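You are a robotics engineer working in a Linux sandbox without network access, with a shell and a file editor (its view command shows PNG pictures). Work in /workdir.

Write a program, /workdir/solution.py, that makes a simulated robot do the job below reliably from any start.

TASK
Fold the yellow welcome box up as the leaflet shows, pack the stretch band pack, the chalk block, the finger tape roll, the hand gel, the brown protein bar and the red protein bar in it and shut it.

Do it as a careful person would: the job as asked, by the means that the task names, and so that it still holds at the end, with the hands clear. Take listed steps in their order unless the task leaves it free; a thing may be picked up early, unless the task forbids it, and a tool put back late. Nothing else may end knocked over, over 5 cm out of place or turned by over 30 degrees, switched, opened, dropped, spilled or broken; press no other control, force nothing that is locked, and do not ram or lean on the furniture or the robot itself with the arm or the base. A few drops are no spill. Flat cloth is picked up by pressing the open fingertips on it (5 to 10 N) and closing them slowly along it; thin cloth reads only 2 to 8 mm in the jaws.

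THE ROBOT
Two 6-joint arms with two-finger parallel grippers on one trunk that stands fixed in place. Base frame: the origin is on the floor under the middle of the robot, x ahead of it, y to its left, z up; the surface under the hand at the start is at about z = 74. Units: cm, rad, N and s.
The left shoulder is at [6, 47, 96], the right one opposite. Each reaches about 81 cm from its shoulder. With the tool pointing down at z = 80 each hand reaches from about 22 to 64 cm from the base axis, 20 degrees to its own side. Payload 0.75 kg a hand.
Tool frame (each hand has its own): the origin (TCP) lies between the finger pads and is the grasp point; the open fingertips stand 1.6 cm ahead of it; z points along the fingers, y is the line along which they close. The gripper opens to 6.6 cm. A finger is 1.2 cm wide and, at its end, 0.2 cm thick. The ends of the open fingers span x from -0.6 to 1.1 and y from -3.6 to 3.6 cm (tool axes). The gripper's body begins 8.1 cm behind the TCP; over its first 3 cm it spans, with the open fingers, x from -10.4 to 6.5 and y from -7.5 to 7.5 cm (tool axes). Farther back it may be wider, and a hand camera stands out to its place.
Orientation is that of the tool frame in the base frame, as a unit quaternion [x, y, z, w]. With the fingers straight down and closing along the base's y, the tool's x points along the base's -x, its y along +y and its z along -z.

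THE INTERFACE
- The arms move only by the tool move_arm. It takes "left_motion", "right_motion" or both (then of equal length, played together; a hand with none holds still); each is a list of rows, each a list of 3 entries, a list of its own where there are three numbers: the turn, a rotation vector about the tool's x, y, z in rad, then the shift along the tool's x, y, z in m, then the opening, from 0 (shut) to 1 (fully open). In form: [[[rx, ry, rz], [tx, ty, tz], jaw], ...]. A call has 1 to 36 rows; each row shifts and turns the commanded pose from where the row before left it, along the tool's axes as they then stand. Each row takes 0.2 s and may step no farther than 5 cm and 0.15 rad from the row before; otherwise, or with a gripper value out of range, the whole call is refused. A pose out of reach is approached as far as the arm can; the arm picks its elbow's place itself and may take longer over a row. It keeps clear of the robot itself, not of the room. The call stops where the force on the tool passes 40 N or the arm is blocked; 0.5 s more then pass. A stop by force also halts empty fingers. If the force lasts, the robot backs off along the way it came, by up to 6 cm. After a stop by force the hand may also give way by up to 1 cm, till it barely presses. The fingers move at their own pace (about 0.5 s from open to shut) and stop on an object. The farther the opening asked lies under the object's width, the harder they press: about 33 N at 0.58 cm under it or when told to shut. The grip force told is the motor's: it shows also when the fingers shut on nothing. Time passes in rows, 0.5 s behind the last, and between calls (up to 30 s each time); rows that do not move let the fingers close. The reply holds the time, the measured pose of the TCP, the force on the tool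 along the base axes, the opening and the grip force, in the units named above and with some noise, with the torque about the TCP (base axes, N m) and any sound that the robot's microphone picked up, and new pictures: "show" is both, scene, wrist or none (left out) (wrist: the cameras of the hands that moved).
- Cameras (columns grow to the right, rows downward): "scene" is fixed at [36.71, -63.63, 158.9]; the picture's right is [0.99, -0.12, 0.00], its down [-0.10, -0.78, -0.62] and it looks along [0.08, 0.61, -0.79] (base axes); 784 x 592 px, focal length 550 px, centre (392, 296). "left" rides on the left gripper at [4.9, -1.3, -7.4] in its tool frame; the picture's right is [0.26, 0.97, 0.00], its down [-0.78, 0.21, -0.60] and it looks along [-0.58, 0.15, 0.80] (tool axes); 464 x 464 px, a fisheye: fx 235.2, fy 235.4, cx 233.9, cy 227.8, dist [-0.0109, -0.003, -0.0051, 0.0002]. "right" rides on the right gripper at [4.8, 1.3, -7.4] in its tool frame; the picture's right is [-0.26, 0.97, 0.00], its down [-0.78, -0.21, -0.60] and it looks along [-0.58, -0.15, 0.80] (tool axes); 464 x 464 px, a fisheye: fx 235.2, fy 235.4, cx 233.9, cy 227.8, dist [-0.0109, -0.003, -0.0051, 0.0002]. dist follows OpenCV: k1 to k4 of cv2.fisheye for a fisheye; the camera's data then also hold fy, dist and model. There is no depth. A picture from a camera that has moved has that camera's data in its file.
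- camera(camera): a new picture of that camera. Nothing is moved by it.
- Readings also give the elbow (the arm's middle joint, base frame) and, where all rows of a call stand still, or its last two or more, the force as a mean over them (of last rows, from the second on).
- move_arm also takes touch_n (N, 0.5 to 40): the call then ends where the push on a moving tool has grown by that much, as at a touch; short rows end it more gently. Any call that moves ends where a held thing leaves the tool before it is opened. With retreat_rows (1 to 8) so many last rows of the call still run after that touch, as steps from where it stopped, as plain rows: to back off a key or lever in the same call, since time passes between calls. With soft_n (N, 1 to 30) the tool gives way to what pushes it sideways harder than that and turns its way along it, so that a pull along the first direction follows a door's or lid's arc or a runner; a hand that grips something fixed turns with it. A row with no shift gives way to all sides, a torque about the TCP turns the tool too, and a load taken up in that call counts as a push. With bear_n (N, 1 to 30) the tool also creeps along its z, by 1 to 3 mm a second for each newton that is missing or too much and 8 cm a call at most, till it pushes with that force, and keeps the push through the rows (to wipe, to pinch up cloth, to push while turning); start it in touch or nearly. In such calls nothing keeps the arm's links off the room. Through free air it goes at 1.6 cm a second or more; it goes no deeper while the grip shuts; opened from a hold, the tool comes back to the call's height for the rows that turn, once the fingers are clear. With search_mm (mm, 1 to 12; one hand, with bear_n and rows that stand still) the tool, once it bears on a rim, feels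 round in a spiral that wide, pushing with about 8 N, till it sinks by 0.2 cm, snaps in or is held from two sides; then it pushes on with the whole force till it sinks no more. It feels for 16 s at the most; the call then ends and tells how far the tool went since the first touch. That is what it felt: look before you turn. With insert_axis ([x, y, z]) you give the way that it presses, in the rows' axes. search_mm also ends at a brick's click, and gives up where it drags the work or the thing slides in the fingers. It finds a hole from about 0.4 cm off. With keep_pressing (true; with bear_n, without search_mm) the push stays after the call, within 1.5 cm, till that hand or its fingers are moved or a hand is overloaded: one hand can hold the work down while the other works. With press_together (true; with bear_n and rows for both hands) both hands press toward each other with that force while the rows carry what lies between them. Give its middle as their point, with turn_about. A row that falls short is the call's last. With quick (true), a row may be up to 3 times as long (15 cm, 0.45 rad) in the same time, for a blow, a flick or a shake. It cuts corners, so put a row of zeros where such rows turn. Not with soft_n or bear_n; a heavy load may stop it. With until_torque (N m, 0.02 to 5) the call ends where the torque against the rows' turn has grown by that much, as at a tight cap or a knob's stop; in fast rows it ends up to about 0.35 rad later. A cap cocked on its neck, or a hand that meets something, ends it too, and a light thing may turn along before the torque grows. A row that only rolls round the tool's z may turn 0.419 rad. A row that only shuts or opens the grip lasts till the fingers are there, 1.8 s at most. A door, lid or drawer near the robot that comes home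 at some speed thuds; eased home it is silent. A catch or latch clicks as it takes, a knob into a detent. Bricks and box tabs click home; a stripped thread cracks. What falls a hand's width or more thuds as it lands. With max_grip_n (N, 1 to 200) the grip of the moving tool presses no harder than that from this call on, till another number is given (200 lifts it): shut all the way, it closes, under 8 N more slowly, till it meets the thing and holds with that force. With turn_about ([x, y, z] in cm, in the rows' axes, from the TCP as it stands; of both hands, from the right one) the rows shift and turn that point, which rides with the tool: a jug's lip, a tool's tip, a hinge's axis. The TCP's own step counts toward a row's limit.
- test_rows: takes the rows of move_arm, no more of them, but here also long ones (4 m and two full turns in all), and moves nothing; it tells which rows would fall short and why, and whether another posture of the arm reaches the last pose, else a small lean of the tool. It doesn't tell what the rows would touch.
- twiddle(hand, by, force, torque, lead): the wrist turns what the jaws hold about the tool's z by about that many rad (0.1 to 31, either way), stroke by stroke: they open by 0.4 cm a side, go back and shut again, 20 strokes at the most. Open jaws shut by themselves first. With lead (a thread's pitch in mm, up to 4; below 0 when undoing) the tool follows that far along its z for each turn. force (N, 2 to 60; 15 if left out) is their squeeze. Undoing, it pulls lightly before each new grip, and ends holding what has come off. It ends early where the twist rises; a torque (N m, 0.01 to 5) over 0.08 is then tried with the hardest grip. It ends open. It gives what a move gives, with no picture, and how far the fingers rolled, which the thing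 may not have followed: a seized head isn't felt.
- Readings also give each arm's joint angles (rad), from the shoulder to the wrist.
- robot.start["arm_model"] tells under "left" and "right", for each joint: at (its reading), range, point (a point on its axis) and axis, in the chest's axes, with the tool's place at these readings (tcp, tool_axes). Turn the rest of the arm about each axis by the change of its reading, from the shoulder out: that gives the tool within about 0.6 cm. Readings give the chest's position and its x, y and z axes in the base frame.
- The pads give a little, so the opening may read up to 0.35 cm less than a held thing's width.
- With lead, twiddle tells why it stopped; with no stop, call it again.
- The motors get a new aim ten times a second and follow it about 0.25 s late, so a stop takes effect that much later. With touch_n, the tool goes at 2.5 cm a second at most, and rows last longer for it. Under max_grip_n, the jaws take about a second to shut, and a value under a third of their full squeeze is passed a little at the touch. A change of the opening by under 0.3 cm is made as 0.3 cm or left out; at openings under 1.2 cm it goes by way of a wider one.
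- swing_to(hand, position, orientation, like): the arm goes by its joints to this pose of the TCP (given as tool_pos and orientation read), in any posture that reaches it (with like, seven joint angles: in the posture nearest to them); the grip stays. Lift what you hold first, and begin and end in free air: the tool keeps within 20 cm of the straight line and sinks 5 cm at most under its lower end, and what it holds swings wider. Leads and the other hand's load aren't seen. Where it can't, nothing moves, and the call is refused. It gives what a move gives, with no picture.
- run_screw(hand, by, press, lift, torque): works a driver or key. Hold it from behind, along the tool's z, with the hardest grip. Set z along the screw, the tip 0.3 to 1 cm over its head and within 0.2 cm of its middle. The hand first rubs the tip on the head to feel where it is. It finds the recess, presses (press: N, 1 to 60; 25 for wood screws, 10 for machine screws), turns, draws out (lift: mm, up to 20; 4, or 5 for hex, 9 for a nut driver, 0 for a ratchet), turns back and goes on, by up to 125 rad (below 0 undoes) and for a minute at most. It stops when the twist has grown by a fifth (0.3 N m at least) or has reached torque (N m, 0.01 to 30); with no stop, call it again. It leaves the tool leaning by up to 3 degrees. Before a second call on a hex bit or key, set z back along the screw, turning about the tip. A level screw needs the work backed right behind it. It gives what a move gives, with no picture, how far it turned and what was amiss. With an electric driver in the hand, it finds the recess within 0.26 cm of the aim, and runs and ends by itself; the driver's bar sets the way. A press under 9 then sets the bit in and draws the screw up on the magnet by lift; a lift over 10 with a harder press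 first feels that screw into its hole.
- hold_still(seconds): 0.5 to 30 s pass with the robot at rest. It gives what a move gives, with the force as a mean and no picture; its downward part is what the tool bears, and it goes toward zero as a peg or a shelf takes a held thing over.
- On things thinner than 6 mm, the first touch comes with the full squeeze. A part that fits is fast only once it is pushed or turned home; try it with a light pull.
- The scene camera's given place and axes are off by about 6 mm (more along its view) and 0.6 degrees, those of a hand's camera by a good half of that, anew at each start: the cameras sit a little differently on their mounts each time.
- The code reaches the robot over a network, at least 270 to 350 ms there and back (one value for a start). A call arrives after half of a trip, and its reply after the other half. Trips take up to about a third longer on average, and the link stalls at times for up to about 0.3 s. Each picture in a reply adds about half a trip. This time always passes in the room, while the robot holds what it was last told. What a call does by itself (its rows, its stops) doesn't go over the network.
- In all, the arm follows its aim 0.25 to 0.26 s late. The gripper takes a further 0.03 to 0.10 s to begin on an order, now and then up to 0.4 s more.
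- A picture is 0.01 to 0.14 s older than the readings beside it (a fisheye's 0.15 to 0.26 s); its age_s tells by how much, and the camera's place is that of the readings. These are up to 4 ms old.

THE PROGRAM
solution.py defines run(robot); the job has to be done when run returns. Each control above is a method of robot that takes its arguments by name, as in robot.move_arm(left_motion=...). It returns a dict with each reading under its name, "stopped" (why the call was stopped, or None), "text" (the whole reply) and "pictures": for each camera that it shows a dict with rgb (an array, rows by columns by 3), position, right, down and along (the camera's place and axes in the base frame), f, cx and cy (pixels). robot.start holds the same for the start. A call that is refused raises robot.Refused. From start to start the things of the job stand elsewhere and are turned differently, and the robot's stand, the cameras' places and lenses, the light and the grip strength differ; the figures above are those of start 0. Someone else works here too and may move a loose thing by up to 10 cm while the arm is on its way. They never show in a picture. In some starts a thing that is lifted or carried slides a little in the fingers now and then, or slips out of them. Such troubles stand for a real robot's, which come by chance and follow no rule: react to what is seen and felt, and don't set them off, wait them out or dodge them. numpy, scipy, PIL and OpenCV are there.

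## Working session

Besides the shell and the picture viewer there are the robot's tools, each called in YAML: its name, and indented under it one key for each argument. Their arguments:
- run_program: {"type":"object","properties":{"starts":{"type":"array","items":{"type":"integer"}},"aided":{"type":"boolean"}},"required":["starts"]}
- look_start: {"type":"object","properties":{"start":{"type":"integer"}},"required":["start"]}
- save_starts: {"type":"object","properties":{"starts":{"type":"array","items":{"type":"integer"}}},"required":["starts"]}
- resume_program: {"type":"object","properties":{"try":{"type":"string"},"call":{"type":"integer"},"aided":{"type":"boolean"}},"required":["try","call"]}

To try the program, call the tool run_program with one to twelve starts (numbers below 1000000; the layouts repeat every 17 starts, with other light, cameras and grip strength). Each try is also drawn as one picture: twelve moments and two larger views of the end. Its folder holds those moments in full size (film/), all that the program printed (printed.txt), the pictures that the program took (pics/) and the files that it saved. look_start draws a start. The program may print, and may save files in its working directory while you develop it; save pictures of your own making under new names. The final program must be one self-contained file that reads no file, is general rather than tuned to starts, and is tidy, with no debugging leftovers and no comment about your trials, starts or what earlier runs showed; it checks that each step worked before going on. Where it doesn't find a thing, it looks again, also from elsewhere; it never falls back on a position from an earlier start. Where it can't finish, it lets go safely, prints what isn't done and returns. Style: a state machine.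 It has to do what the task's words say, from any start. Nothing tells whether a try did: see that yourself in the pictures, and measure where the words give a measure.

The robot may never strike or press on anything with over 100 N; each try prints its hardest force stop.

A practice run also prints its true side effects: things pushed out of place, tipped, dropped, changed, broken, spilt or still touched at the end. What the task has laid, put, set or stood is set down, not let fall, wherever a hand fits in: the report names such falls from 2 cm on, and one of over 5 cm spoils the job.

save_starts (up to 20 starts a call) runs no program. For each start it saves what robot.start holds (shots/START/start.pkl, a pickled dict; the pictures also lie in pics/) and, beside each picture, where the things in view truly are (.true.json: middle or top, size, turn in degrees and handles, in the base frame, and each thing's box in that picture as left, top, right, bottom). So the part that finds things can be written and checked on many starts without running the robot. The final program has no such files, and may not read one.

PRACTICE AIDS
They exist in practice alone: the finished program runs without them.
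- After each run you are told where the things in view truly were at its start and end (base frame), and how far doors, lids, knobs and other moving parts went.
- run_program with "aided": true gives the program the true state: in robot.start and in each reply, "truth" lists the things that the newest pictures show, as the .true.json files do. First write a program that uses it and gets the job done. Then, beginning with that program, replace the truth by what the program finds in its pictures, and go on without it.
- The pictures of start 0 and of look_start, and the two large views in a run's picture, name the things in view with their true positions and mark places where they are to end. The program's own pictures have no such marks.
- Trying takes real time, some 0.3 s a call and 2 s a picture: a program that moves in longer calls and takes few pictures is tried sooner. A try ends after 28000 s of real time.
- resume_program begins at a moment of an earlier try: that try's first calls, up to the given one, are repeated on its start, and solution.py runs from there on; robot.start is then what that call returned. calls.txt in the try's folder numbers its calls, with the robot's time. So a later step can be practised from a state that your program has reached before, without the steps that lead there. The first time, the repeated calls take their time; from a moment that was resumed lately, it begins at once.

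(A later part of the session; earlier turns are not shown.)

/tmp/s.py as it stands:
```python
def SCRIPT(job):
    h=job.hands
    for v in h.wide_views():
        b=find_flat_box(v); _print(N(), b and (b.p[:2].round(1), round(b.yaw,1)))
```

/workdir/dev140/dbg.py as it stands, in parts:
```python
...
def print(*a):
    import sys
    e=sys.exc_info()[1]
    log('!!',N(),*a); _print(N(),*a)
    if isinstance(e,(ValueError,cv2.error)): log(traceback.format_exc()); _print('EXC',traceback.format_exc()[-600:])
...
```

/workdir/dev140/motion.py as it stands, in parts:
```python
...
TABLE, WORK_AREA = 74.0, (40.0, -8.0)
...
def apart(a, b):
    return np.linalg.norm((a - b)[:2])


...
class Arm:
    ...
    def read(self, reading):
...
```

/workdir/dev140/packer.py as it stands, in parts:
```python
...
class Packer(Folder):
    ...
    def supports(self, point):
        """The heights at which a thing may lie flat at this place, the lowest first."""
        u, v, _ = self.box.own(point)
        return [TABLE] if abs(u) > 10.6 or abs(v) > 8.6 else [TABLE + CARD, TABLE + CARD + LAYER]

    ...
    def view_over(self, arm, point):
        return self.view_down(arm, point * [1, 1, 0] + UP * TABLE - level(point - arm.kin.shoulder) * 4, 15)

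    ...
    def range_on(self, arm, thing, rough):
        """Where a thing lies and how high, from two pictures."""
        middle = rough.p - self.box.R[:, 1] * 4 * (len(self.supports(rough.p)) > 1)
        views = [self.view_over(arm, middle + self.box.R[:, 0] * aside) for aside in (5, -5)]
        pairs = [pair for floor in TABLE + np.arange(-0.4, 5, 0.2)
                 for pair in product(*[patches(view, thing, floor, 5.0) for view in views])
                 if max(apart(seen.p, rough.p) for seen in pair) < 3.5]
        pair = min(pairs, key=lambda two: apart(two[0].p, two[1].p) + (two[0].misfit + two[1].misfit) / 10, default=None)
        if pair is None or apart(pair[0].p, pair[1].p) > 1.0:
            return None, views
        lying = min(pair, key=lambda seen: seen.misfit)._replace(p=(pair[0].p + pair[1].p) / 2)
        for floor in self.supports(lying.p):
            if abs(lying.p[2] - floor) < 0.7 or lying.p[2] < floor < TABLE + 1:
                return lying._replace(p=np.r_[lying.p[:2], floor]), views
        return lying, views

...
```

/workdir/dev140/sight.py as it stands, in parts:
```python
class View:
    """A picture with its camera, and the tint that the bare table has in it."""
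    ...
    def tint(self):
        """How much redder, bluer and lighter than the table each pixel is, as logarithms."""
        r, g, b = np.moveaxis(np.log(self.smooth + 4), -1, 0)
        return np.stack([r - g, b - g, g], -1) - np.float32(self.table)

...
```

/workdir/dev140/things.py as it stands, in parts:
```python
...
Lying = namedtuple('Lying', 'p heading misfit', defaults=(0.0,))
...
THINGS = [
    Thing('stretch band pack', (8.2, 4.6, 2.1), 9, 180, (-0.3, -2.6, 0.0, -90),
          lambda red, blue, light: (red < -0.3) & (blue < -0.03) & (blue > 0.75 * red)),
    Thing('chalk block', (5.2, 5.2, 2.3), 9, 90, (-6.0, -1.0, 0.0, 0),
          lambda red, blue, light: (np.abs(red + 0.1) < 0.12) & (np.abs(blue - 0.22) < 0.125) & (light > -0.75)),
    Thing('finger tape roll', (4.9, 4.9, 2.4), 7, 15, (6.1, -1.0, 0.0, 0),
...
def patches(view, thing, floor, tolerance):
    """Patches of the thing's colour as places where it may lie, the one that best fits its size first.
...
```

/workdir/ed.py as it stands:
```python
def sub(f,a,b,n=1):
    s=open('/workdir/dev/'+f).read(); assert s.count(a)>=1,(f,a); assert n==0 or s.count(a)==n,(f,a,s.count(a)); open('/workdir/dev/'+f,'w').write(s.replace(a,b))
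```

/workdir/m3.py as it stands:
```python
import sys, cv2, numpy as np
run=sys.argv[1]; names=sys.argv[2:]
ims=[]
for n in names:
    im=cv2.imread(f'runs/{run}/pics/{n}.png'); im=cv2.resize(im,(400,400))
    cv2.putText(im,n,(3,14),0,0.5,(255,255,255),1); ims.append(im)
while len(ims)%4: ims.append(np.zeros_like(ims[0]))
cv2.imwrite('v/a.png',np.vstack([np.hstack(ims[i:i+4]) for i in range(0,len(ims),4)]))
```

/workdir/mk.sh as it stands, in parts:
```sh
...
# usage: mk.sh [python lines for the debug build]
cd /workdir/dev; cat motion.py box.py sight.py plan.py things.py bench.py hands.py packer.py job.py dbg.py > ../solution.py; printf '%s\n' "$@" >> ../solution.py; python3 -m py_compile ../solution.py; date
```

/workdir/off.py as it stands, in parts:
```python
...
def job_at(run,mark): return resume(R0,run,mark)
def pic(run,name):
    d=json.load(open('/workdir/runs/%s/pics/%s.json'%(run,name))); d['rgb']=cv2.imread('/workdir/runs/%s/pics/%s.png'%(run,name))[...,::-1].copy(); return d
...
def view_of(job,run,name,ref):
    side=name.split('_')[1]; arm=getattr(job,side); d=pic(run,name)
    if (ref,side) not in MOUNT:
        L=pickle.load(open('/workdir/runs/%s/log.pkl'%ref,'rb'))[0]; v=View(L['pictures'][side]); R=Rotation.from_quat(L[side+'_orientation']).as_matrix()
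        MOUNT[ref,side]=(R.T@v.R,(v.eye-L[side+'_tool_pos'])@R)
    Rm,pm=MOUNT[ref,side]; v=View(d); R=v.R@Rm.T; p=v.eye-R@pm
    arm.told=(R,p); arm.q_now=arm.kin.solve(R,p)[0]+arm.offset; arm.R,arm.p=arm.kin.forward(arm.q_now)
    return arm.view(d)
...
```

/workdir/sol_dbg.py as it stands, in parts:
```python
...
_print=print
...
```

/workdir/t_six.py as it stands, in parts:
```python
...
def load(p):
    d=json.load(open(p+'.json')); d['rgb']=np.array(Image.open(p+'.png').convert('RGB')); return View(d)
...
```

```bash
cd /workdir; ls runs/140_start240; head -3 runs/140_start240/calls.txt | cut -c1-300; tail -125 runs/140_start240/calls.txt | cut -c1-200; ls runs/140_start240/pics | grep png | tail -40 | tr '\n' ' '
```

```text
calls.txt
film
film.png
pics
printed.txt
solution.py
1 0.2 s camera
2 5.9 s move_arm
3 7.1 s swing_to
389 973.2 s move_arm
390 975.0 s move_arm
391 976.1 s move_arm
392 979.6 s move_arm
393 980.7 s move_arm
394 985.0 s move_arm
395 986.1 s move_arm
396 987.7 s move_arm
397 988.8 s move_arm
398 989.8 s move_arm
399 990.9 s move_arm
400 992.6 s move_arm
401 993.6 s move_arm
402 996.3 s move_arm
403 999.3 s move_arm
404 1001.0 s move_arm
405 1002.4 s move_arm
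406 1004.1 s move_arm
407 1005.3 s move_arm
408 1006.5 s swing_to
409 1007.7 s move_arm
410 1010.8 s move_arm
411 1011.9 s move_arm
412 1014.6 s move_arm
413 1015.7 s move_arm
414 1017.5 s move_arm
415 1018.6 s move_arm
416 1020.7 s move_arm
417 1021.8 s move_arm
418 1026.6 s move_arm
419 1027.7 s move_arm
420 1029.3 s move_arm
421 1030.4 s move_arm
422 1031.5 s move_arm
423 1033.1 s move_arm
424 1034.2 s move_arm
425 1036.8 s move_arm
426 1038.3 s move_arm
427 1040.2 s move_arm
428 1041.6 s move_arm
429 1043.3 s move_arm
430 1045.6 s move_arm
431 1047.7 s move_arm
432 1048.9 s move_arm
433 1050.2 s move_arm
434 1053.5 s move_arm
435 1054.5 s move_arm
436 1057.7 s move_arm
437 1058.7 s move_arm
438 1060.6 s move_arm
439 1061.6 s move_arm
440 1063.7 s move_arm
441 1064.8 s move_arm
442 1069.2 s move_arm
443 1070.3 s move_arm
444 1071.9 s move_arm
445 1073.0 s move_arm
446 1074.1 s move_arm
447 1075.1 s move_arm
448 1076.8 s move_arm
449 1077.8 s move_arm
450 1080.8 s move_arm
451 1082.2 s move_arm
452 1083.9 s move_arm
453 1085.4 s move_arm
454 1086.5 s move_arm
455 1087.5 s move_arm
456 1089.2 s move_arm
457 1091.5 s move_arm
458 1093.4 s move_arm
459 1094.7 s move_arm
460 1095.9 s move_arm
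461 1099.2 s move_arm
462 1100.3 s move_arm
463 1103.4 s move_arm
464 1104.5 s move_arm
465 1106.4 s move_arm
466 1107.4 s move_arm
467 1109.5 s move_arm
468 1110.6 s move_arm
469 1114.9 s move_arm
470 1116.0 s move_arm
471 1117.7 s move_arm
472 1118.8 s move_arm
473 1119.8 s move_arm
474 1121.5 s move_arm
475 1122.6 s move_arm
476 1125.2 s move_arm
477 1126.7 s move_arm
478 1128.6 s move_arm
479 1130.1 s move_arm
480 1131.1 s move_arm
481 1132.8 s move_arm
482 1135.1 s move_arm
483 1137.0 s move_arm
484 1138.3 s move_arm
485 1139.6 s move_arm
486 1142.8 s move_arm
487 1143.9 s move_arm
488 1147.1 s move_arm
489 1148.1 s move_arm
490 1150.0 s move_arm
491 1151.1 s move_arm
492 1153.2 s move_arm
493 1154.2 s move_arm
494 1158.6 s move_arm
495 1159.7 s move_arm
496 1161.3 s move_arm
497 1162.4 s move_arm
498 1163.5 s move_arm
499 1164.5 s move_arm
500 1166.2 s move_arm
501 1167.3 s move_arm
502 1170.0 s move_arm
503 1171.4 s move_arm
504 1173.1 s move_arm
505 1174.6 s move_arm
506 1175.7 s move_arm
507 1176.7 s move_arm
508 1178.4 s move_arm
509 1180.7 s move_arm
510 1182.6 s move_arm
511 1183.8 s move_arm
512 1185.1 s move_arm
513 1188.4 s move_arm
396_left.png 403_left.png 405_left.png 407_left.png 410_left.png 413_left.png 418_left.png 425_left.png 427_left.png 429_left.png 432_left.png 437_left.png 445_left.png 447_left.png 449_left.png 453_left.png 465_left.png 467_left.png 470_left.png 472_left.png 474_left.png 477_left.png 490_left.png 492_left.png 494_left.png 496_left.png 498_left.png 503_left.png 518_left.png 520_left.png 522_left.png 524_left.png 526_left.png 529_left.png 544_left.png 546_left.png 548_left.png 550_left.png 552_left.png 556_left.png 
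```

View /workdir/runs/140_start240/film.png

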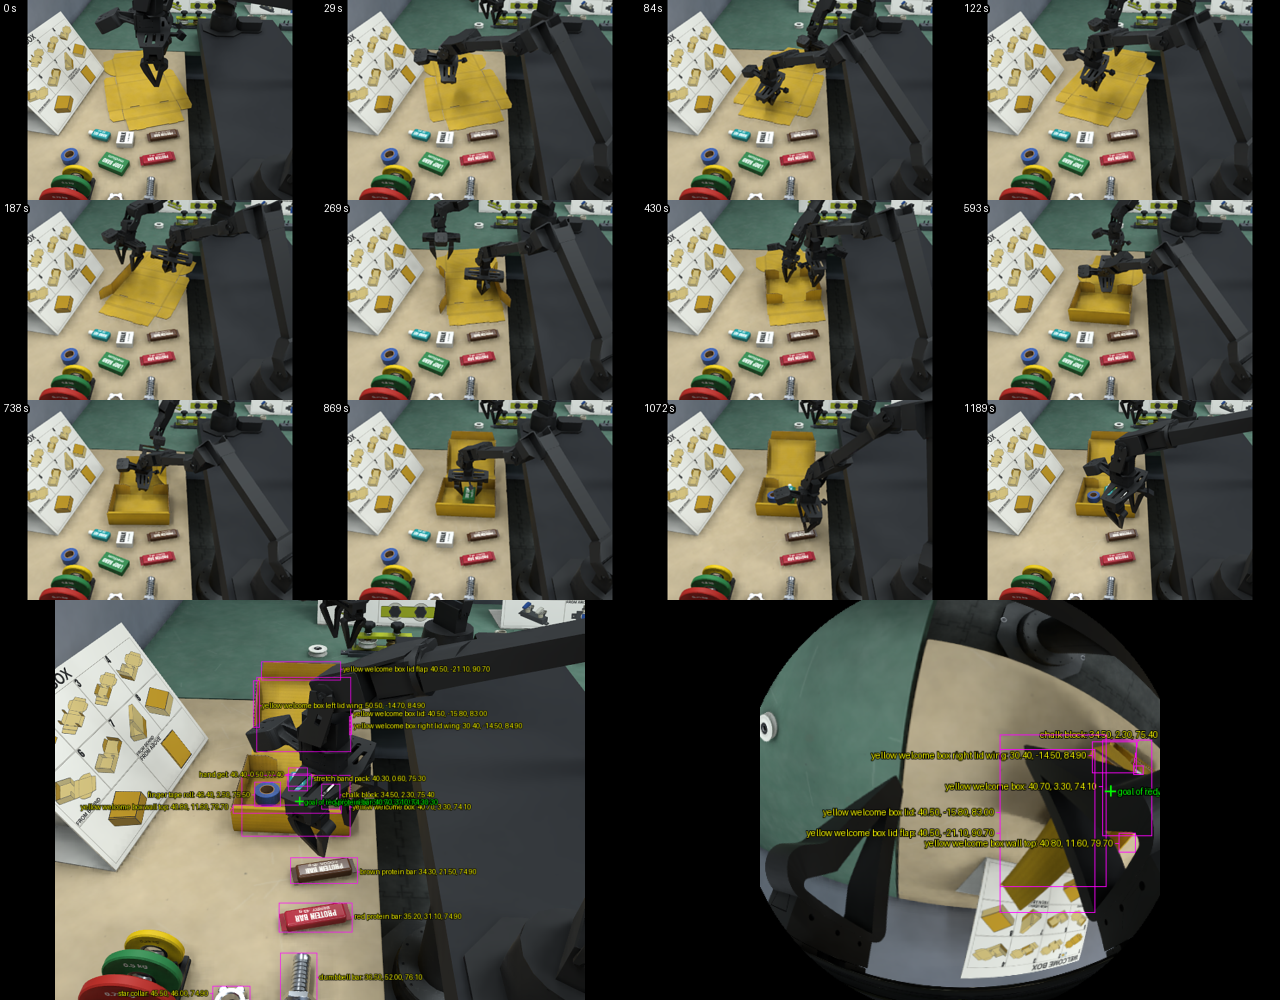

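```bash
cd /workdir && python3 m3.py 140_start240 396_left 403_left 405_left 407_left 410_left 413_left 418_left 425_left 427_left 429_left 432_left 437_left 445_left 447_left 449_left 453_left && python3 - <<'E'
import json,glob
for n in '410 413 418 425 427 429 432 437 445 447 449 453 465 467 470 472 474 477 490 492 494 496 498 503'.split():
    d=json.load(open(f'/workdir/runs/140_start240/pics/{n}_left.json')); print(n,[round(x,1) for x in d['position']],[round(x,2) for x in d['along']])
print(d.keys())
E
```

```text
410 [54.2, 36.4, 89.8] [0.71, -0.31, -0.63]
413 [55.4, 35.4, 85.2] [0.72, -0.32, -0.62]
418 [37.8, 1.2, 90.1] [0.75, 0.14, -0.64]
425 [38.0, 1.6, 90.1] [0.76, 0.12, -0.64]
427 [48.8, 24.6, 95.3] [0.69, -0.18, -0.7]
429 [47.0, 23.6, 90.5] [0.71, -0.04, -0.7]
432 [48.1, 23.4, 85.8] [0.72, -0.03, -0.7]
437 [38.9, 8.5, 90.5] [0.11, -0.72, -0.68]
445 [39.4, 8.3, 90.4] [0.14, -0.71, -0.69]
447 [28.2, 24.8, 95.2] [0.62, -0.37, -0.69]
449 [26.7, 18.6, 90.7] [0.64, 0.32, -0.7]
453 [27.6, 18.9, 85.7] [0.64, 0.33, -0.7]
465 [38.6, 6.4, 93.2] [0.56, -0.45, -0.7]
467 [31.1, 17.4, 97.2] [0.58, -0.43, -0.69]
470 [32.4, 22.5, 95.5] [0.62, -0.36, -0.69]
472 [22.7, 23.4, 95.5] [0.54, -0.47, -0.69]
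474 [26.2, 15.8, 90.7] [0.6, 0.38, -0.7]
477 [26.6, 15.9, 86.2] [0.6, 0.39, -0.7]
490 [38.2, 6.3, 93.3] [0.56, -0.45, -0.69]
492 [31.7, 22.2, 97.3] [0.62, -0.37, -0.69]
494 [32.7, 24.3, 95.4] [0.64, -0.33, -0.69]
496 [23.5, 25.3, 95.4] [0.57, -0.44, -0.69]
498 [27.6, 18.8, 90.8] [0.64, 0.32, -0.7]
503 [27.9, 18.8, 86.2] [0.64, 0.32, -0.7]
dict_keys(['position', 'right', 'down', 'along', 'f', 'cx', 'cy', 'fy', 'dist', 'model', 'age_s'])
```

View /workdir/v/a.png

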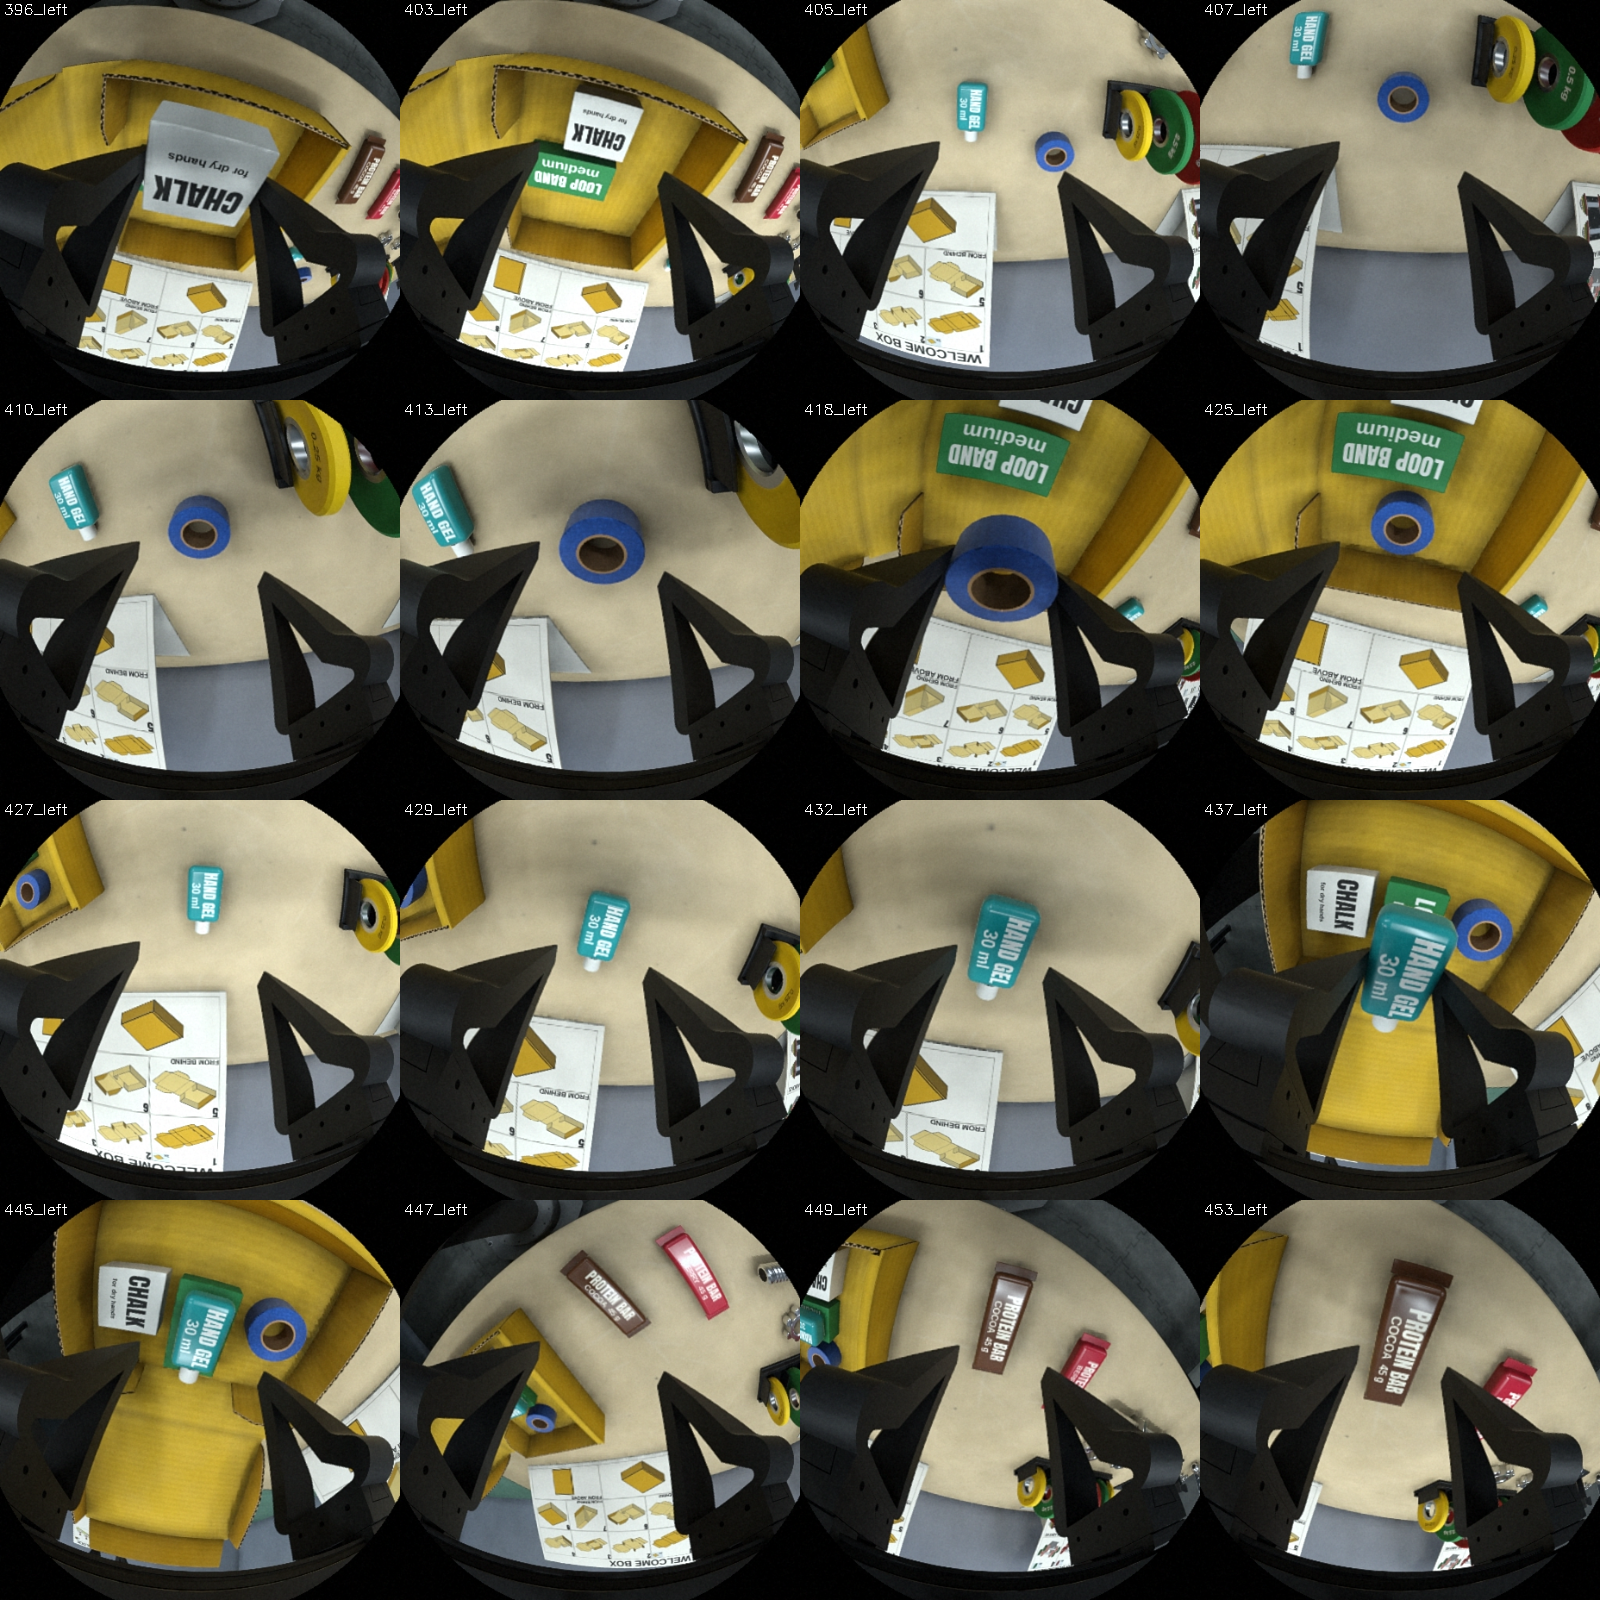

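```bash
cd /workdir && python3 m3.py 140_start240 465_left 467_left 470_left 472_left 474_left 477_left 492_left 494_left 496_left 498_left 503_left 556_left
```

```text
(no output)
```

View /workdir/v/a.png

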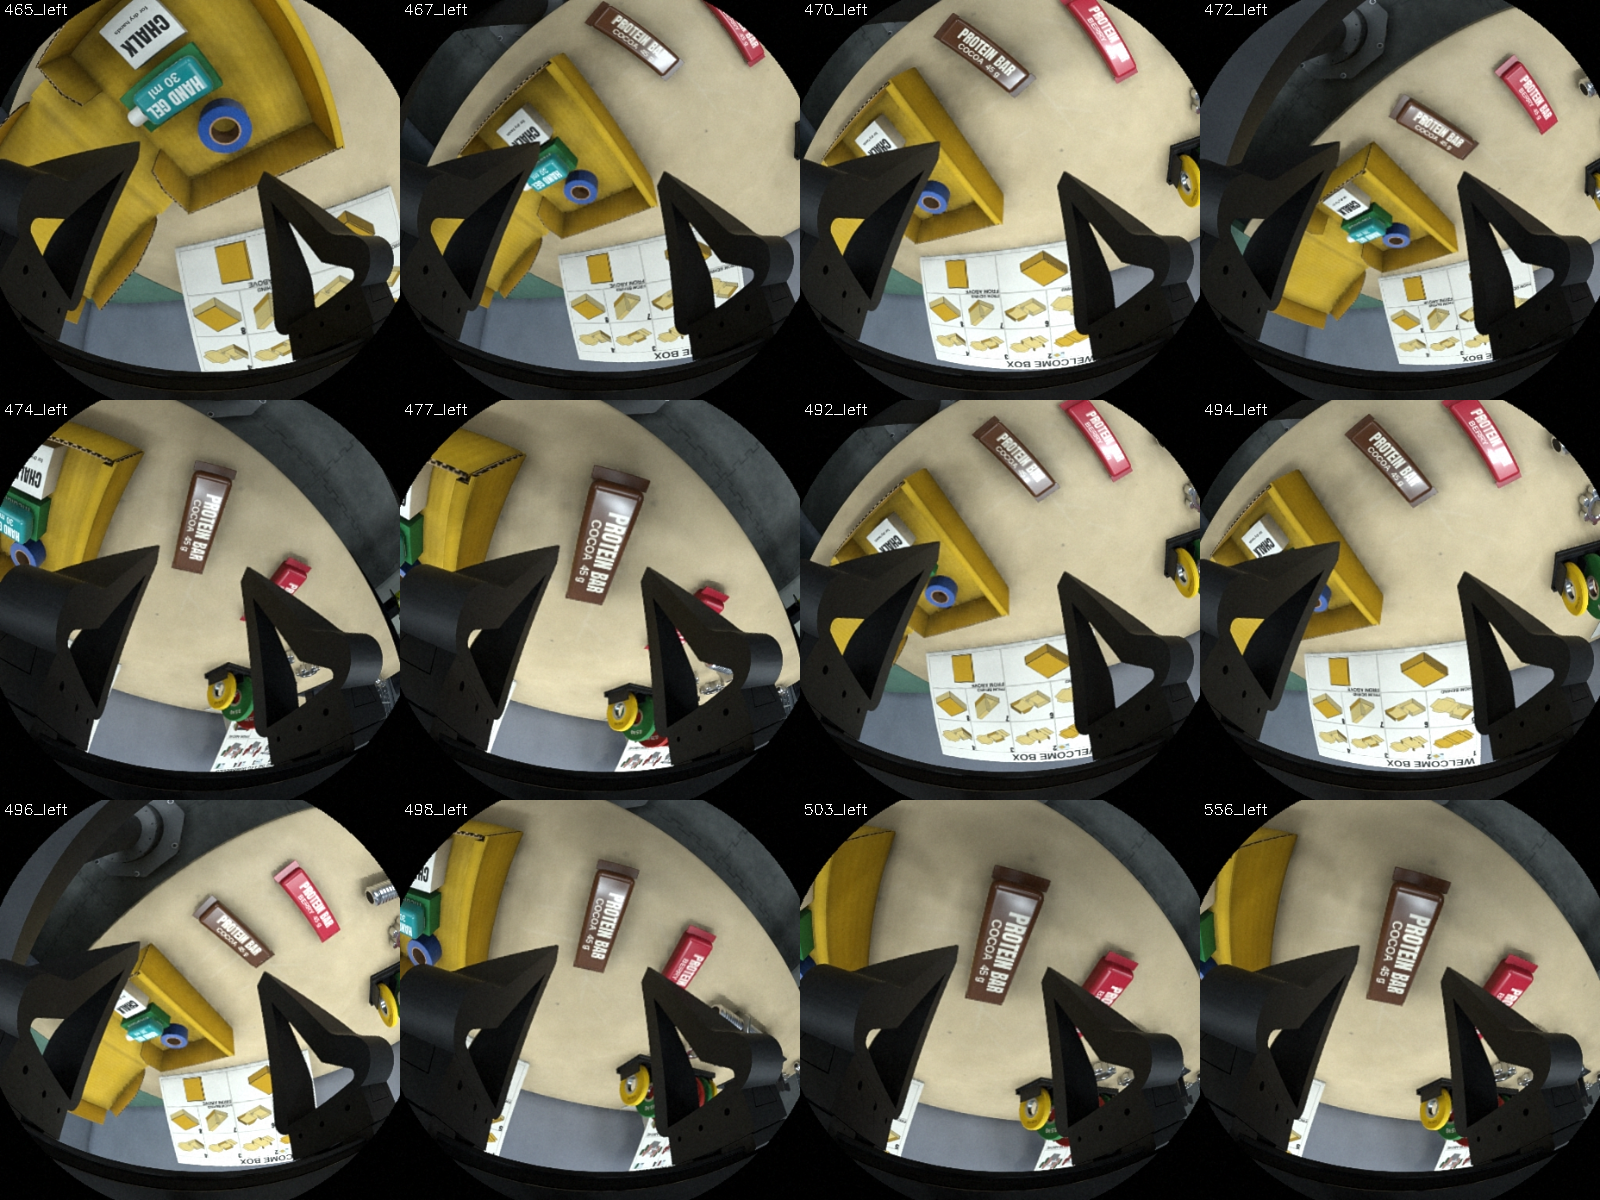

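```bash
cd /workdir && sed -n 1,60p dev/sight.py && cat > t14.py <<'E'
exec(open('off.py').read())
t=THINGS[4]
for a,b in ((470,472),(494,496),(522,524),(548,550)):
    views=[View(pic('140_start240','%d_left'%n)) for n in (a,b)]
    _print(a,b)
    for floor in TABLE+np.arange(-0.8,2.1,0.4):
        s=[[x for x in patches(v,t,floor,5.0) if apart(x.p,np.array([34,21,0]))<4][:1] for v in views]
        if all(s): _print('  %.1f'%floor,*['%s %.0f m%.2f'%(x[0].p[:2],x[0].heading,x[0].misfit) for x in s],'apart %.2f'%apart(s[0][0].p,s[1][0].p))
E
python3 t14.py
```

```text
class View:
    """A picture with its camera, and the tint that the bare table has in it."""

    def __init__(self, picture, table=(0, 0, 0)):
        self.rgb, self.table = np.asarray(picture['rgb']), table
        self.eye = np.array(picture['position'], float)
        self.R = Rotation.from_matrix(np.stack([picture[k] for k in ('right', 'down', 'along')], 1)).as_matrix()
        self.focal = np.array([picture['f'], picture.get('fy', picture['f'])])
        self.centre = np.array([picture['cx'], picture['cy']])
        self.lens = picture['dist'] if picture.get('model') == 'fisheye' else None
        self.smooth = cv2.GaussianBlur(self.rgb.astype(np.float32), (0, 0), 0.8)
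        self.light = self.smooth[..., :2].mean(-1)

    @cached_property
    def tint(self):
        """How much redder, bluer and lighter than the table each pixel is, as logarithms."""
        r, g, b = np.moveaxis(np.log(self.smooth + 4), -1, 0)
        return np.stack([r - g, b - g, g], -1) - np.float32(self.table)

    @cached_property
    def card(self):
        """+1 where a pixel shows card, -1 where it shows something else, 0 where it is too dark to tell."""
        r, g, b = np.moveaxis(self.smooth, -1, 0) + 1
        yellow = np.clip((0.52 - b / self.light.clip(1)) / 0.1, -1, 1)
        yellow = np.minimum(yellow, np.clip((0.19 - np.abs(g / r - 0.8)) / 0.05, -1, 1))
        return (yellow * np.clip((self.light - 45) / 25, 0, 1)).astype(np.float32)

    def bend(self, angle):
        return angle * (1 + sum(k * angle ** (2 * n + 2) for n, k in enumerate(self.lens)))

    def project(self, points):
        d = (points - self.eye) @ self.R
        r = np.maximum(np.linalg.norm(d[..., :2], axis=-1), 1e-9)
        if self.lens is None:
            scale = 1 / np.maximum(d[..., 2], 1e-3)
        else:
            scale = self.bend(np.minimum(np.arctan2(r, d[..., 2]), 1.5)) / r
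        return self.centre + self.focal * d[..., :2] * scale[..., None]

    def rays(self, pixels):
        xy = (pixels - self.centre) / self.focal
        r = np.maximum(np.linalg.norm(xy, axis=-1), 1e-9)
        angle = np.arctan(r) if self.lens is None else np.minimum(r, 1.4)
        for _ in range(0 if self.lens is None else 5):
            angle = np.minimum(angle + r - self.bend(angle), 1.5)
        return np.concatenate([xy * (np.sin(angle) / r)[..., None], np.cos(angle)[..., None]], -1) @ self.R.T

    def shows(self, pixels, margin=4):
        inside = ((pixels > margin) & (pixels < np.array(self.light.shape[::-1]) - margin)).all(-1)
        return inside if self.lens is None else inside & (np.linalg.norm(pixels - self.centre, axis=-1) < 245 - margin)

    def past_stand(self, points):
        """Whether the robot's stand leaves the way to each point free."""
        rise = np.clip((STAND_TOP - points[..., 2]) / np.maximum(self.eye[2] - points[..., 2], 0.1), 0, 1)
        return points[..., 0] + np.minimum((self.eye[0] - points[..., 0]) * rise, 0) > STAND_FRONT

    @staticmethod
    def sample(image, pixels):
470 472
494 496
522 524
548 550
```

```bash
cd /workdir && grep -n -A12 "^def table_tint" dev/sight.py && cat > t14.py <<'E'
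exec(open('off.py').read())
t=THINGS[4]
for a,b in ((470,472),(494,496),(522,524),(548,550)):
    v=View(pic('140_start240','%d_left'%a)); tint=np.median(v.tint[130:200,260:380].reshape(-1,3),0)
    views=[View(pic('140_start240','%d_left'%n),tint) for n in (a,b)]
    _print(a,b,tint)
    for floor in TABLE+np.arange(-0.8,2.1,0.4):
        s=[[x for x in patches(v,t,floor,5.0) if apart(x.p,np.array([34,21,0]))<4][:1] for v in views]
        if all(s): _print('  %.1f'%floor,*['%s %.0f m%.2f'%(x[0].p[:2],x[0].heading,x[0].misfit) for x in s],'apart %.2f'%apart(s[0][0].p,s[1][0].p))
E
python3 t14.py
```

```text
65:def table_tint(views, box):
66-    """The bare table's tint around the box."""
67-    around = np.array([box(u, v) for u in np.arange(-20, 20) for v in np.arange(-30, 25)])[None]
68-    tints = []
69-    for view in views:
70-        pixels = view.project(around)
71-        bare = (view.sample(view.card, pixels) < -0.9) & (view.sample(view.light, pixels) > 80)
72-        tints.append(view.sample(view.tint, pixels)[bare & view.shows(pixels) & view.past_stand(around)])
73-    return np.median(np.vstack(tints), 0)
74-
75-
76-def outline_in(view, box):
77-    """The points of the box's outline that a view shows against its surroundings, and the panels they belong to."""
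470 472 [ 0.04 -0.18  5.36]
  73.2 [32.48 18.87] 20 m0.28 [33.07 19.06] 21 m0.53 apart 0.62
  73.6 [32.48 18.94] 20 m0.31 [32.87 19.15] 21 m0.69 apart 0.44
  74.0 [32.48 19.01] 20 m0.47 [32.67 19.23] 21 m0.85 apart 0.29
  74.4 [32.48 19.08] 20 m0.63 [32.47 19.31] 21 m1.01 apart 0.23
  74.8 [32.47 19.14] 20 m0.79 [32.28 19.39] 21 m1.17 apart 0.31
  75.2 [32.47 19.21] 20 m0.95 [32.08 19.47] 21 m1.33 apart 0.47
  75.6 [32.47 19.28] 20 m1.11 [31.88 19.55] 21 m1.49 apart 0.65
  76.0 [32.47 19.35] 20 m1.27 [31.68 19.63] 21 m1.66 apart 0.83
494 496 [ 0.04 -0.18  5.36]
  73.2 [34.09 21.22] 14 m0.27 [34.7  21.32] 15 m0.60 apart 0.62
  73.6 [34.06 21.28] 14 m0.23 [34.48 21.4 ] 15 m0.76 apart 0.44
  74.0 [34.03 21.34] 14 m0.32 [34.27 21.47] 15 m0.92 apart 0.27
  74.4 [34.01 21.4 ] 14 m0.48 [34.06 21.55] 15 m1.08 apart 0.16
  74.8 [33.98 21.46] 14 m0.64 [33.84 21.62] 15 m1.24 apart 0.21
  75.2 [33.95 21.52] 14 m0.81 [33.63 21.69] 15 m1.40 apart 0.37
  75.6 [33.93 21.58] 14 m0.97 [33.41 21.77] 15 m1.55 apart 0.55
  76.0 [33.9  21.64] 14 m1.13 [33.2  21.84] 15 m1.71 apart 0.73
522 524 [ 0.04 -0.18  5.26]
  73.2 [33.64 20.97] 14 m0.28 [34.24 21.1 ] 15 m0.59 apart 0.62
  73.6 [33.61 21.03] 14 m0.24 [34.02 21.18] 15 m0.76 apart 0.44
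  74.0 [33.59 21.09] 14 m0.35 [33.81 21.26] 15 m0.92 apart 0.27
  74.4 [33.56 21.15] 14 m0.51 [33.59 21.33] 15 m1.08 apart 0.18
  74.8 [33.54 21.21] 14 m0.67 [33.37 21.41] 15 m1.24 apart 0.26
  75.2 [33.52 21.28] 14 m0.83 [33.16 21.49] 15 m1.40 apart 0.42
  75.6 [33.49 21.34] 14 m0.99 [32.94 21.56] 15 m1.56 apart 0.60
  76.0 [33.47 21.4 ] 14 m1.15 [32.72 21.64] 15 m1.72 apart 0.78
548 550 [ 0.04 -0.18  5.37]
  73.2 [34.01 21.1 ] 15 m0.28 [34.61 21.23] 15 m0.60 apart 0.61
  73.6 [33.98 21.16] 15 m0.25 [34.39 21.3 ] 15 m0.76 apart 0.43
  74.0 [33.96 21.22] 15 m0.35 [34.18 21.38] 15 m0.92 apart 0.27
  74.4 [33.94 21.28] 15 m0.51 [33.96 21.45] 15 m1.08 apart 0.17
  74.8 [33.91 21.34] 15 m0.67 [33.75 21.53] 15 m1.24 apart 0.25
  75.2 [33.89 21.4 ] 15 m0.83 [33.53 21.6 ] 15 m1.40 apart 0.41
  75.6 [33.87 21.46] 15 m0.99 [33.32 21.68] 15 m1.56 apart 0.59
  76.0 [33.84 21.52] 15 m1.15 [33.1  21.75] 15 m1.72 apart 0.77
```

```bash
cd /workdir && python3 - <<'E'
exec(open('ed.py').read())
sub('packer.py','''        """Where a thing lies and how high, from two pictures."""
        middle = rough.p - self.box.R[:, 1] * 4 * (len(self.supports(rough.p)) > 1)
        views = [self.view_over(arm, middle + self.box.R[:, 0] * aside) for aside in (5, -5)]
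''','''        """Where a thing lies and how high, from two pictures; at the place it was first taken from nothing props it up."""
        middle = rough.p - self.box.R[:, 1] * 4 * (len(self.supports(rough.p)) > 1)
        views = [self.view_over(arm, middle + self.box.R[:, 0] * aside) for aside in (5, -5)]
''')
sub('packer.py','''        for floor in self.supports(lying.p):
            if abs(lying.p[2] - floor) < 0.7 or lying.p[2] < floor < TABLE + 1:
''','''        slack = 2.5 if apart(lying.p, self.first_places[thing].p) < 2.0 else 0.7
        for floor in self.supports(lying.p):
            if abs(lying.p[2] - floor) < slack or lying.p[2] < floor < TABLE + 1:
''')
E
./mk.sh "_sup=Packer.supports
def _s(s,point):
    if traceback.extract_stack()[-2].name=='range_on': log(N(),'  raw',np.round(point,2))
    return _sup(s,point)
Packer.supports=_s"
```

```text
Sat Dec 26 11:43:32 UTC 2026
```

run_program:
  starts: [240]
  aided: true

```text
start 240: the program ran to its end; ended at 1119 s after 450 calls; force stops 0; side effects: none; picture: runs/141_start240/film.png
truly, at the start (base frame, cm): yellow welcome box middle [42.3, -2.7, 74.1], turned -162.0 degrees; stretch band pack middle [48.1, 33.9, 75.0], turned -21.0 degrees; yellow welcome box inside top [42.3, -2.8, 74.3], turned -162.0 degrees; chalk block middle [46.2, 24.3, 75.1], turned -89.0 degrees; finger tape roll middle [62.1, 32.2, 75.2], turned -65.0 degrees; hand gel middle [55.4, 22.6, 75.0], turned -15.0 degrees; brown protein bar middle [33.9, 21.5, 74.9], turned 15.0 degrees; red protein bar middle [35.2, 31.1, 74.9], turned 14.0 degrees; yellow welcome box right side middle [29.5, -6.8, 74.1], turned to 0.0 degrees (shut 90.0, open 0.0); yellow welcome box front wall middle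 [38.8, 8.2, 74.1], turned to -0.0 degrees (shut 90.0, open 0.0); yellow welcome box right front ear middle [26.1, 3.9, 74.1], turned to -0.0 degrees (shut 90.0, open 0.0); yellow welcome box wall top middle [37.8, 11.1, 74.1], turned to -0.0 degrees (shut 90.0, open 0.0); yellow welcome box inner wall middle [36.9, 14.0, 74.1], turned to -0.0 degrees (shut 90.0, open 0.0); yellow welcome box back wall middle [45.8, -13.6, 74.1], turned to -0.0 degrees (shut 90.0, open 0.0); yellow welcome box right back ear middle [33.0, -17.5, 74.1], turned to 0.0 degrees (shut 90.0, open 0.0); yellow welcome box left side middle [55.1, 1.4, 74.1], turned to 0.0 degrees (shut 90.0, open 0.0)
truly, at the end (base frame, cm): yellow welcome box inside top [40.8, 4.9, 74.3], turned 180.0 degrees; yellow welcome box wall top middle [40.9, 13.4, 79.7], turned to 84.6 degrees (shut 90.0, open 0.0); yellow welcome box front wall middle [40.9, 13.8, 76.9], turned to 89.5 degrees (shut 90.0, open 0.0); yellow welcome box inner wall middle [40.9, 13.0, 77.0], turned to 94.6 degrees (shut 90.0, open 0.0); star collar middle [45.5, 46.0, 74.9], turned -56.0 degrees; yellow welcome box lid flap middle [40.9, 12.6, 76.7], turned to 85.4 degrees (shut 90.0, open 0.0); dumbbell bar middle [36.5, 52.0, 76.1], turned 89.0 degrees; small yellow plate middle [56.5, 40.5, 78.6], turned 0.0 degrees; medium green plate middle [56.5, 44.9, 79.6], turned 0.0 degrees; yellow welcome box right side middle [30.2, 5.1, 76.9], turned to 89.9 degrees (shut 90.0, open 0.0); yellow welcome box right lid wing middle [30.6, 4.7, 77.2], turned to 89.5 degrees (shut 90.0, open 0.0); yellow welcome box lid middle [40.8, 4.4, 79.3], turned to 94.5 degrees (shut 90.0, open 0.0); large red plate middle [56.5, 49.3, 80.3],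 turned 0.0 degrees; yellow welcome box back wall middle [40.8, -3.7, 76.9], turned to 87.9 degrees (shut 90.0, open 0.0); yellow welcome box left side middle [51.4, 5.0, 76.9], turned to 91.2 degrees (shut 90.0, open 0.0); star knob middle [25.0, -70.0, 82.4], turned -180.0 degrees
truly, parts that move: yellow welcome box right side turns from 90 (shut) to 0 (open) degrees: 0 at the start, 0 to 152.4 on the way, 89.9 at the end; yellow welcome box front wall turns from 90 (shut) to 0 (open) degrees: -0 at the start, -0.1 to 90.5 on the way, 89.5 at the end; yellow welcome box right front ear turns from 90 (shut) to 0 (open) degrees: -0 at the start, -50.2 to 150.1 on the way, 89.6 at the end; yellow welcome box wall top turns from 90 (shut) to 0 (open) degrees: -0 at the start, -0 to 98.3 on the way, 84.6 at the end; yellow welcome box inner wall turns from 90 (shut) to 0 (open) degrees: -0 at the start, -0 to 109.4 on the way, 94.6 at the end; yellow welcome box back wall turns from 90 (shut) to 0 (open) degrees: -0 at the start, -0.1 to 90.4 on the way, 87.9 at the end; yellow welcome box right back ear turns from 90 (shut) to 0 (open) degrees: 0 at the start, -50.1 to 148 on the way, 89.5 at the end; yellow welcome box left side turns from 90 (shut) to 0 (open) degrees: 0 at the start, 0 to 158.6 on the way, 91.2 at the end
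#450 The box is folded, packed and shut.
```

```bash
cd /workdir; grep -n "MARK pack\|pick_up\|I brown\|I red\|P " runs/141_start240/dbg.txt | tail -32 | cut -c1-170; grep -l "lay askew" runs/*/printed.txt; grep -h "  S " runs/1[0-3]*/dbg.txt | cut -c1-150 | tail -40
```

```text
241:== MARK pack2 #331 t=878
246:#340 pick_up l d [-0.03 -0.01  0.04] F [-5.  2.  2.] op 6.60 
247:#341 pick_up l d [0.   0.04 0.07] F [-4.  2.  1.] op 6.60 
248:#342 pick_up l d [ 0.02 -0.01 -0.07] F [-4.  2.  2.] op 5.15 
253:#351   P chalk  True off [0.  0.  1.3] yaw 90.0 tilt 0
254:== MARK pack3 #351 t=912
259:#362 pick_up l d [-0.08  0.19 -0.17] F [-8.  3.  3.] op 6.60 
260:#363 pick_up l d [-0.05  0.15 -0.18] F [-8.  2.  2.] op 6.60 
261:#364 pick_up l d [ 0.04  0.08 -0.12] F [-8.  2.  2.] op 4.99 
266:#372   P finger True off [-0.2  0.4  1.4] yaw 145.0 tilt 0
267:== MARK pack4 #372 t=951
272:#380 pick_up l d [0.08 0.13 0.04] F [-7.  2.  1.] op 4.74 
273:#381 pick_up l d [ 0.09  0.11 -0.03] F [-7.  2.  2.] op 4.74 
274:#382 pick_up l d [ 0.26  0.09 -0.03] F [-4.  2.  2.] op 3.35 
279:#391   P hand g True off [ 0.1 -0.3  3.3] yaw 90.0 tilt 0
280:== MARK pack5 #391 t=983
281:#393   I brown  ([33.8, 21.6, 74.0], 15, 0.5) T ([33.9, 21.5, 74.9], 15.0, 0)
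283:#395   I brown  ([33.7, 21.7, 74.0], 15, 0.3) T ([33.9, 21.5, 74.9], 15.0, 0)
284:#397   I brown  ([33.6, 21.6, 74.0], 15, 0.2) T ([33.9, 21.5, 74.9], 15.0, 0)
285:#398 pick_up l d [-0.02 -0.07  0.04] F [-3.  3.  2.] op 4.62 
286:#399 pick_up l d [ 0.11 -0.12  0.03] F [-2.  1.  3.] op 4.62 
287:#400 pick_up l d [ 0.21 -0.12 -0.01] F [-1.  1.  2.] op 3.07 
292:#409   P brown  True off [ 0.  -0.2  3.4] yaw 90.0 tilt 0
293:== MARK pack6 #409 t=1018
294:#411   I red pr ([35.1, 31.3, 74.0], 15, 0.5) T ([35.2, 31.1, 74.9], 14.0, 0)
296:#413   I red pr ([35.0, 31.3, 74.0], 15, 0.2) T ([35.2, 31.1, 74.9], 14.0, 0)
297:#417   I red pr ([34.9, 31.2, 74.0], 15, 0.2) T ([35.2, 31.1, 74.9], 14.0, 0)
298:#418 pick_up l d [-0.01  0.02  0.  ] F [-3.  1.  3.] op 4.59 
299:#419 pick_up l d [ 0.04 -0.03 -0.04] F [-3.  1.  3.] op 4.59 
300:#420 pick_up l d [ 0.12 -0.05 -0.1 ] F [-3.  1.  3.] op 3.07 
305:#428   P red pr True off [0.1 0.  3.5] yaw 90.0 tilt 0
306:== MARK pack7 #428 t=1053
runs/084_start121/printed.txt
runs/085_start121/printed.txt
runs/107_start152/printed.txt
runs/140_start240/printed.txt
#432   S finger ([59.5, 30.6, 75.6], 109, 2.2) T ([59.7, 29.4, 76.5], 104.0, 90)
#459   S finger ([60.7, 29.7, 74.0], 139, 0.2) T ([60.6, 28.6, 75.2], 141.0, 0)
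#373   S finger ([55.9, 32.8, 74.0], 75, 0.1) T ([55.1, 32.7, 75.2], -98.0, 0)
#342   S stretc ([48.0, 33.5, 74.0], 2, 0.1) T ([46.8, 33.6, 75.0], 2.0, 0)
#427   S red pr ([32.2, 35.1, 74.0], 1, 0.4) T ([33.2, 34.5, 74.9], 0.0, 0)
#450   S red pr ([31.3, 33.5, 74.0], 165, 0.2) T ([31.8, 33.1, 74.9], -16.0, 0)
#473   S red pr ([33.0, 33.3, 74.0], 151, 0.4) T ([33.4, 33.0, 74.9], -29.0, 0)
#147   S chalk  ([53.7, -7.9, 74.0], 125, 0.4) T ([53.2, -7.3, 75.1], -145.0, 0)
#178   S chalk  ([53.2, -7.7, 74.0], 124, 0.5) T ([52.8, -7.1, 75.1], -145.0, 0)
#500   S red pr ([36.5, 28.8, 74.0], 179, 0.3) T ([36.8, 28.2, 74.9], -2.0, 0)
#592   S stretc None T ([68.1, 33.4, 75.9], 42.0, 13)
#600   S stretc None T ([68.1, 33.4, 75.9], 42.0, 13)
#612   S stretc None T ([68.1, 33.4, 75.9], 42.0, 13)
#618   S stretc None T ([68.1, 33.4, 75.9], 42.0, 13)
#634   S stretc None T ([68.1, 33.4, 75.9], 42.0, 13)
#644   S stretc None T ([68.1, 33.4, 75.9], 42.0, 13)
#652   S stretc None T ([68.1, 33.4, 75.9], 42.0, 13)
#664   S stretc None T ([68.1, 33.4, 75.9], 42.0, 13)
#670   S stretc None T ([68.1, 33.4, 75.9], 42.0, 13)
#686   S stretc None T ([68.1, 33.4, 75.9], 42.0, 13)
#696   S stretc None T ([68.1, 33.4, 75.9], 42.0, 13)
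#704   S stretc None T ([68.1, 33.4, 75.9], 42.0, 13)
#716   S stretc None T ([68.1, 33.4, 75.9], 42.0, 13)
#722   S stretc None T ([68.1, 33.4, 75.9], 42.0, 13)
#738   S stretc None T ([68.1, 33.4, 75.9], 42.0, 13)
#748   S stretc None T ([68.1, 33.4, 75.9], 42.0, 13)
#756   S stretc None T ([68.1, 33.4, 75.9], 42.0, 13)
#768   S stretc None T ([68.1, 33.4, 75.9], 42.0, 13)
#774   S stretc None T ([68.1, 33.4, 75.9], 42.0, 13)
#790   S stretc None T ([68.1, 33.4, 75.9], 42.0, 13)
#683   S hand g ([28.9, -65.4, 74.0], 135, 0.1) T ([29.9, -65.5, 75.0], -44.0, 0)
#731   S brown  None T ([58.7, 24.2, 74.9], 6.0, 0)
#739   S brown  ([59.1, 23.6, 74.0], 5, 0.6) T ([58.7, 24.2, 74.9], 6.0, 0)
#761   S brown  ([58.5, 23.2, 74.0], 17, 0.9) T ([58.6, 23.7, 74.9], 18.0, 0)
#634   S hand g ([28.8, -64.4, 74.0], 134, 0.2) T ([29.5, -64.4, 75.0], -45.0, 0)
#651   S brown  ([59.0, 23.5, 74.0], 5, 0.5) T ([58.2, 23.9, 74.9], 6.0, 0)
#98   S brown  ([40.1, 1.9, 74.0], 106, 0.6) T ([40.0, 2.2, 74.9], -73.0, 0)
#124   S brown  ([39.2, 3.3, 74.0], 100, 0.5) T ([39.4, 3.0, 74.9], -79.0, 0)
#677   S brown  ([59.9, 24.3, 74.0], 3, 0.4) T ([58.8, 24.3, 74.9], 4.0, 0)
#157   S stretc ([56.8, 2.0, 74.0], 129, 0.1) T ([56.5, 2.2, 75.0], -50.0, 0)
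```

```bash
cd /workdir && cat > t14.py <<'E'
exec(open('off.py').read())
job=job_at('141_start240','pack5'); h=job.hands; t=THINGS[4]
h.supports=lambda p:(_print('   raw',np.round(p,2)),[TABLE])[1]
for a,b,first in ((470,472,0),(494,496,0),(522,524,0),(548,550,0)):
    V2=[view_of(job,'140_start240','%d_left'%n,'141_start240') for n in (a,b)]; it=iter(V2)
    h.view_over=lambda arm,p:next(it); h.first_places[t]=Lying(np.array([33.7,21.6,74]),15)
    rough=patches(V2[0],t,TABLE+1,4.5)[0]
    _print(a,h.range_on(h.left,t,rough)[0])
E
python3 t14.py
```

```text
   raw [32.79 19.52 75.  ]
   raw [32.81 19.59 74.8 ]
470 Lying(p=array([32.81, 19.59, 74.8 ]), heading=20.666988372802734, misfit=np.float64(0.728432116385465))
   raw [34.28 21.84 75.  ]
   raw [34.33 21.88 74.8 ]
494 Lying(p=array([34.33, 21.88, 74.  ]), heading=14.697301864624023, misfit=np.float64(0.5667951944434458))
   raw [33.84 21.6  75.  ]
   raw [33.89 21.64 74.8 ]
522 Lying(p=array([33.89, 21.64, 74.  ]), heading=14.667421340942383, misfit=np.float64(0.5876084331891828))
   raw [34.21 21.73 75.  ]
   raw [34.26 21.77 74.8 ]
548 Lying(p=array([34.26, 21.77, 74.  ]), heading=14.823860168457031, misfit=np.float64(0.5877657444003058))
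```

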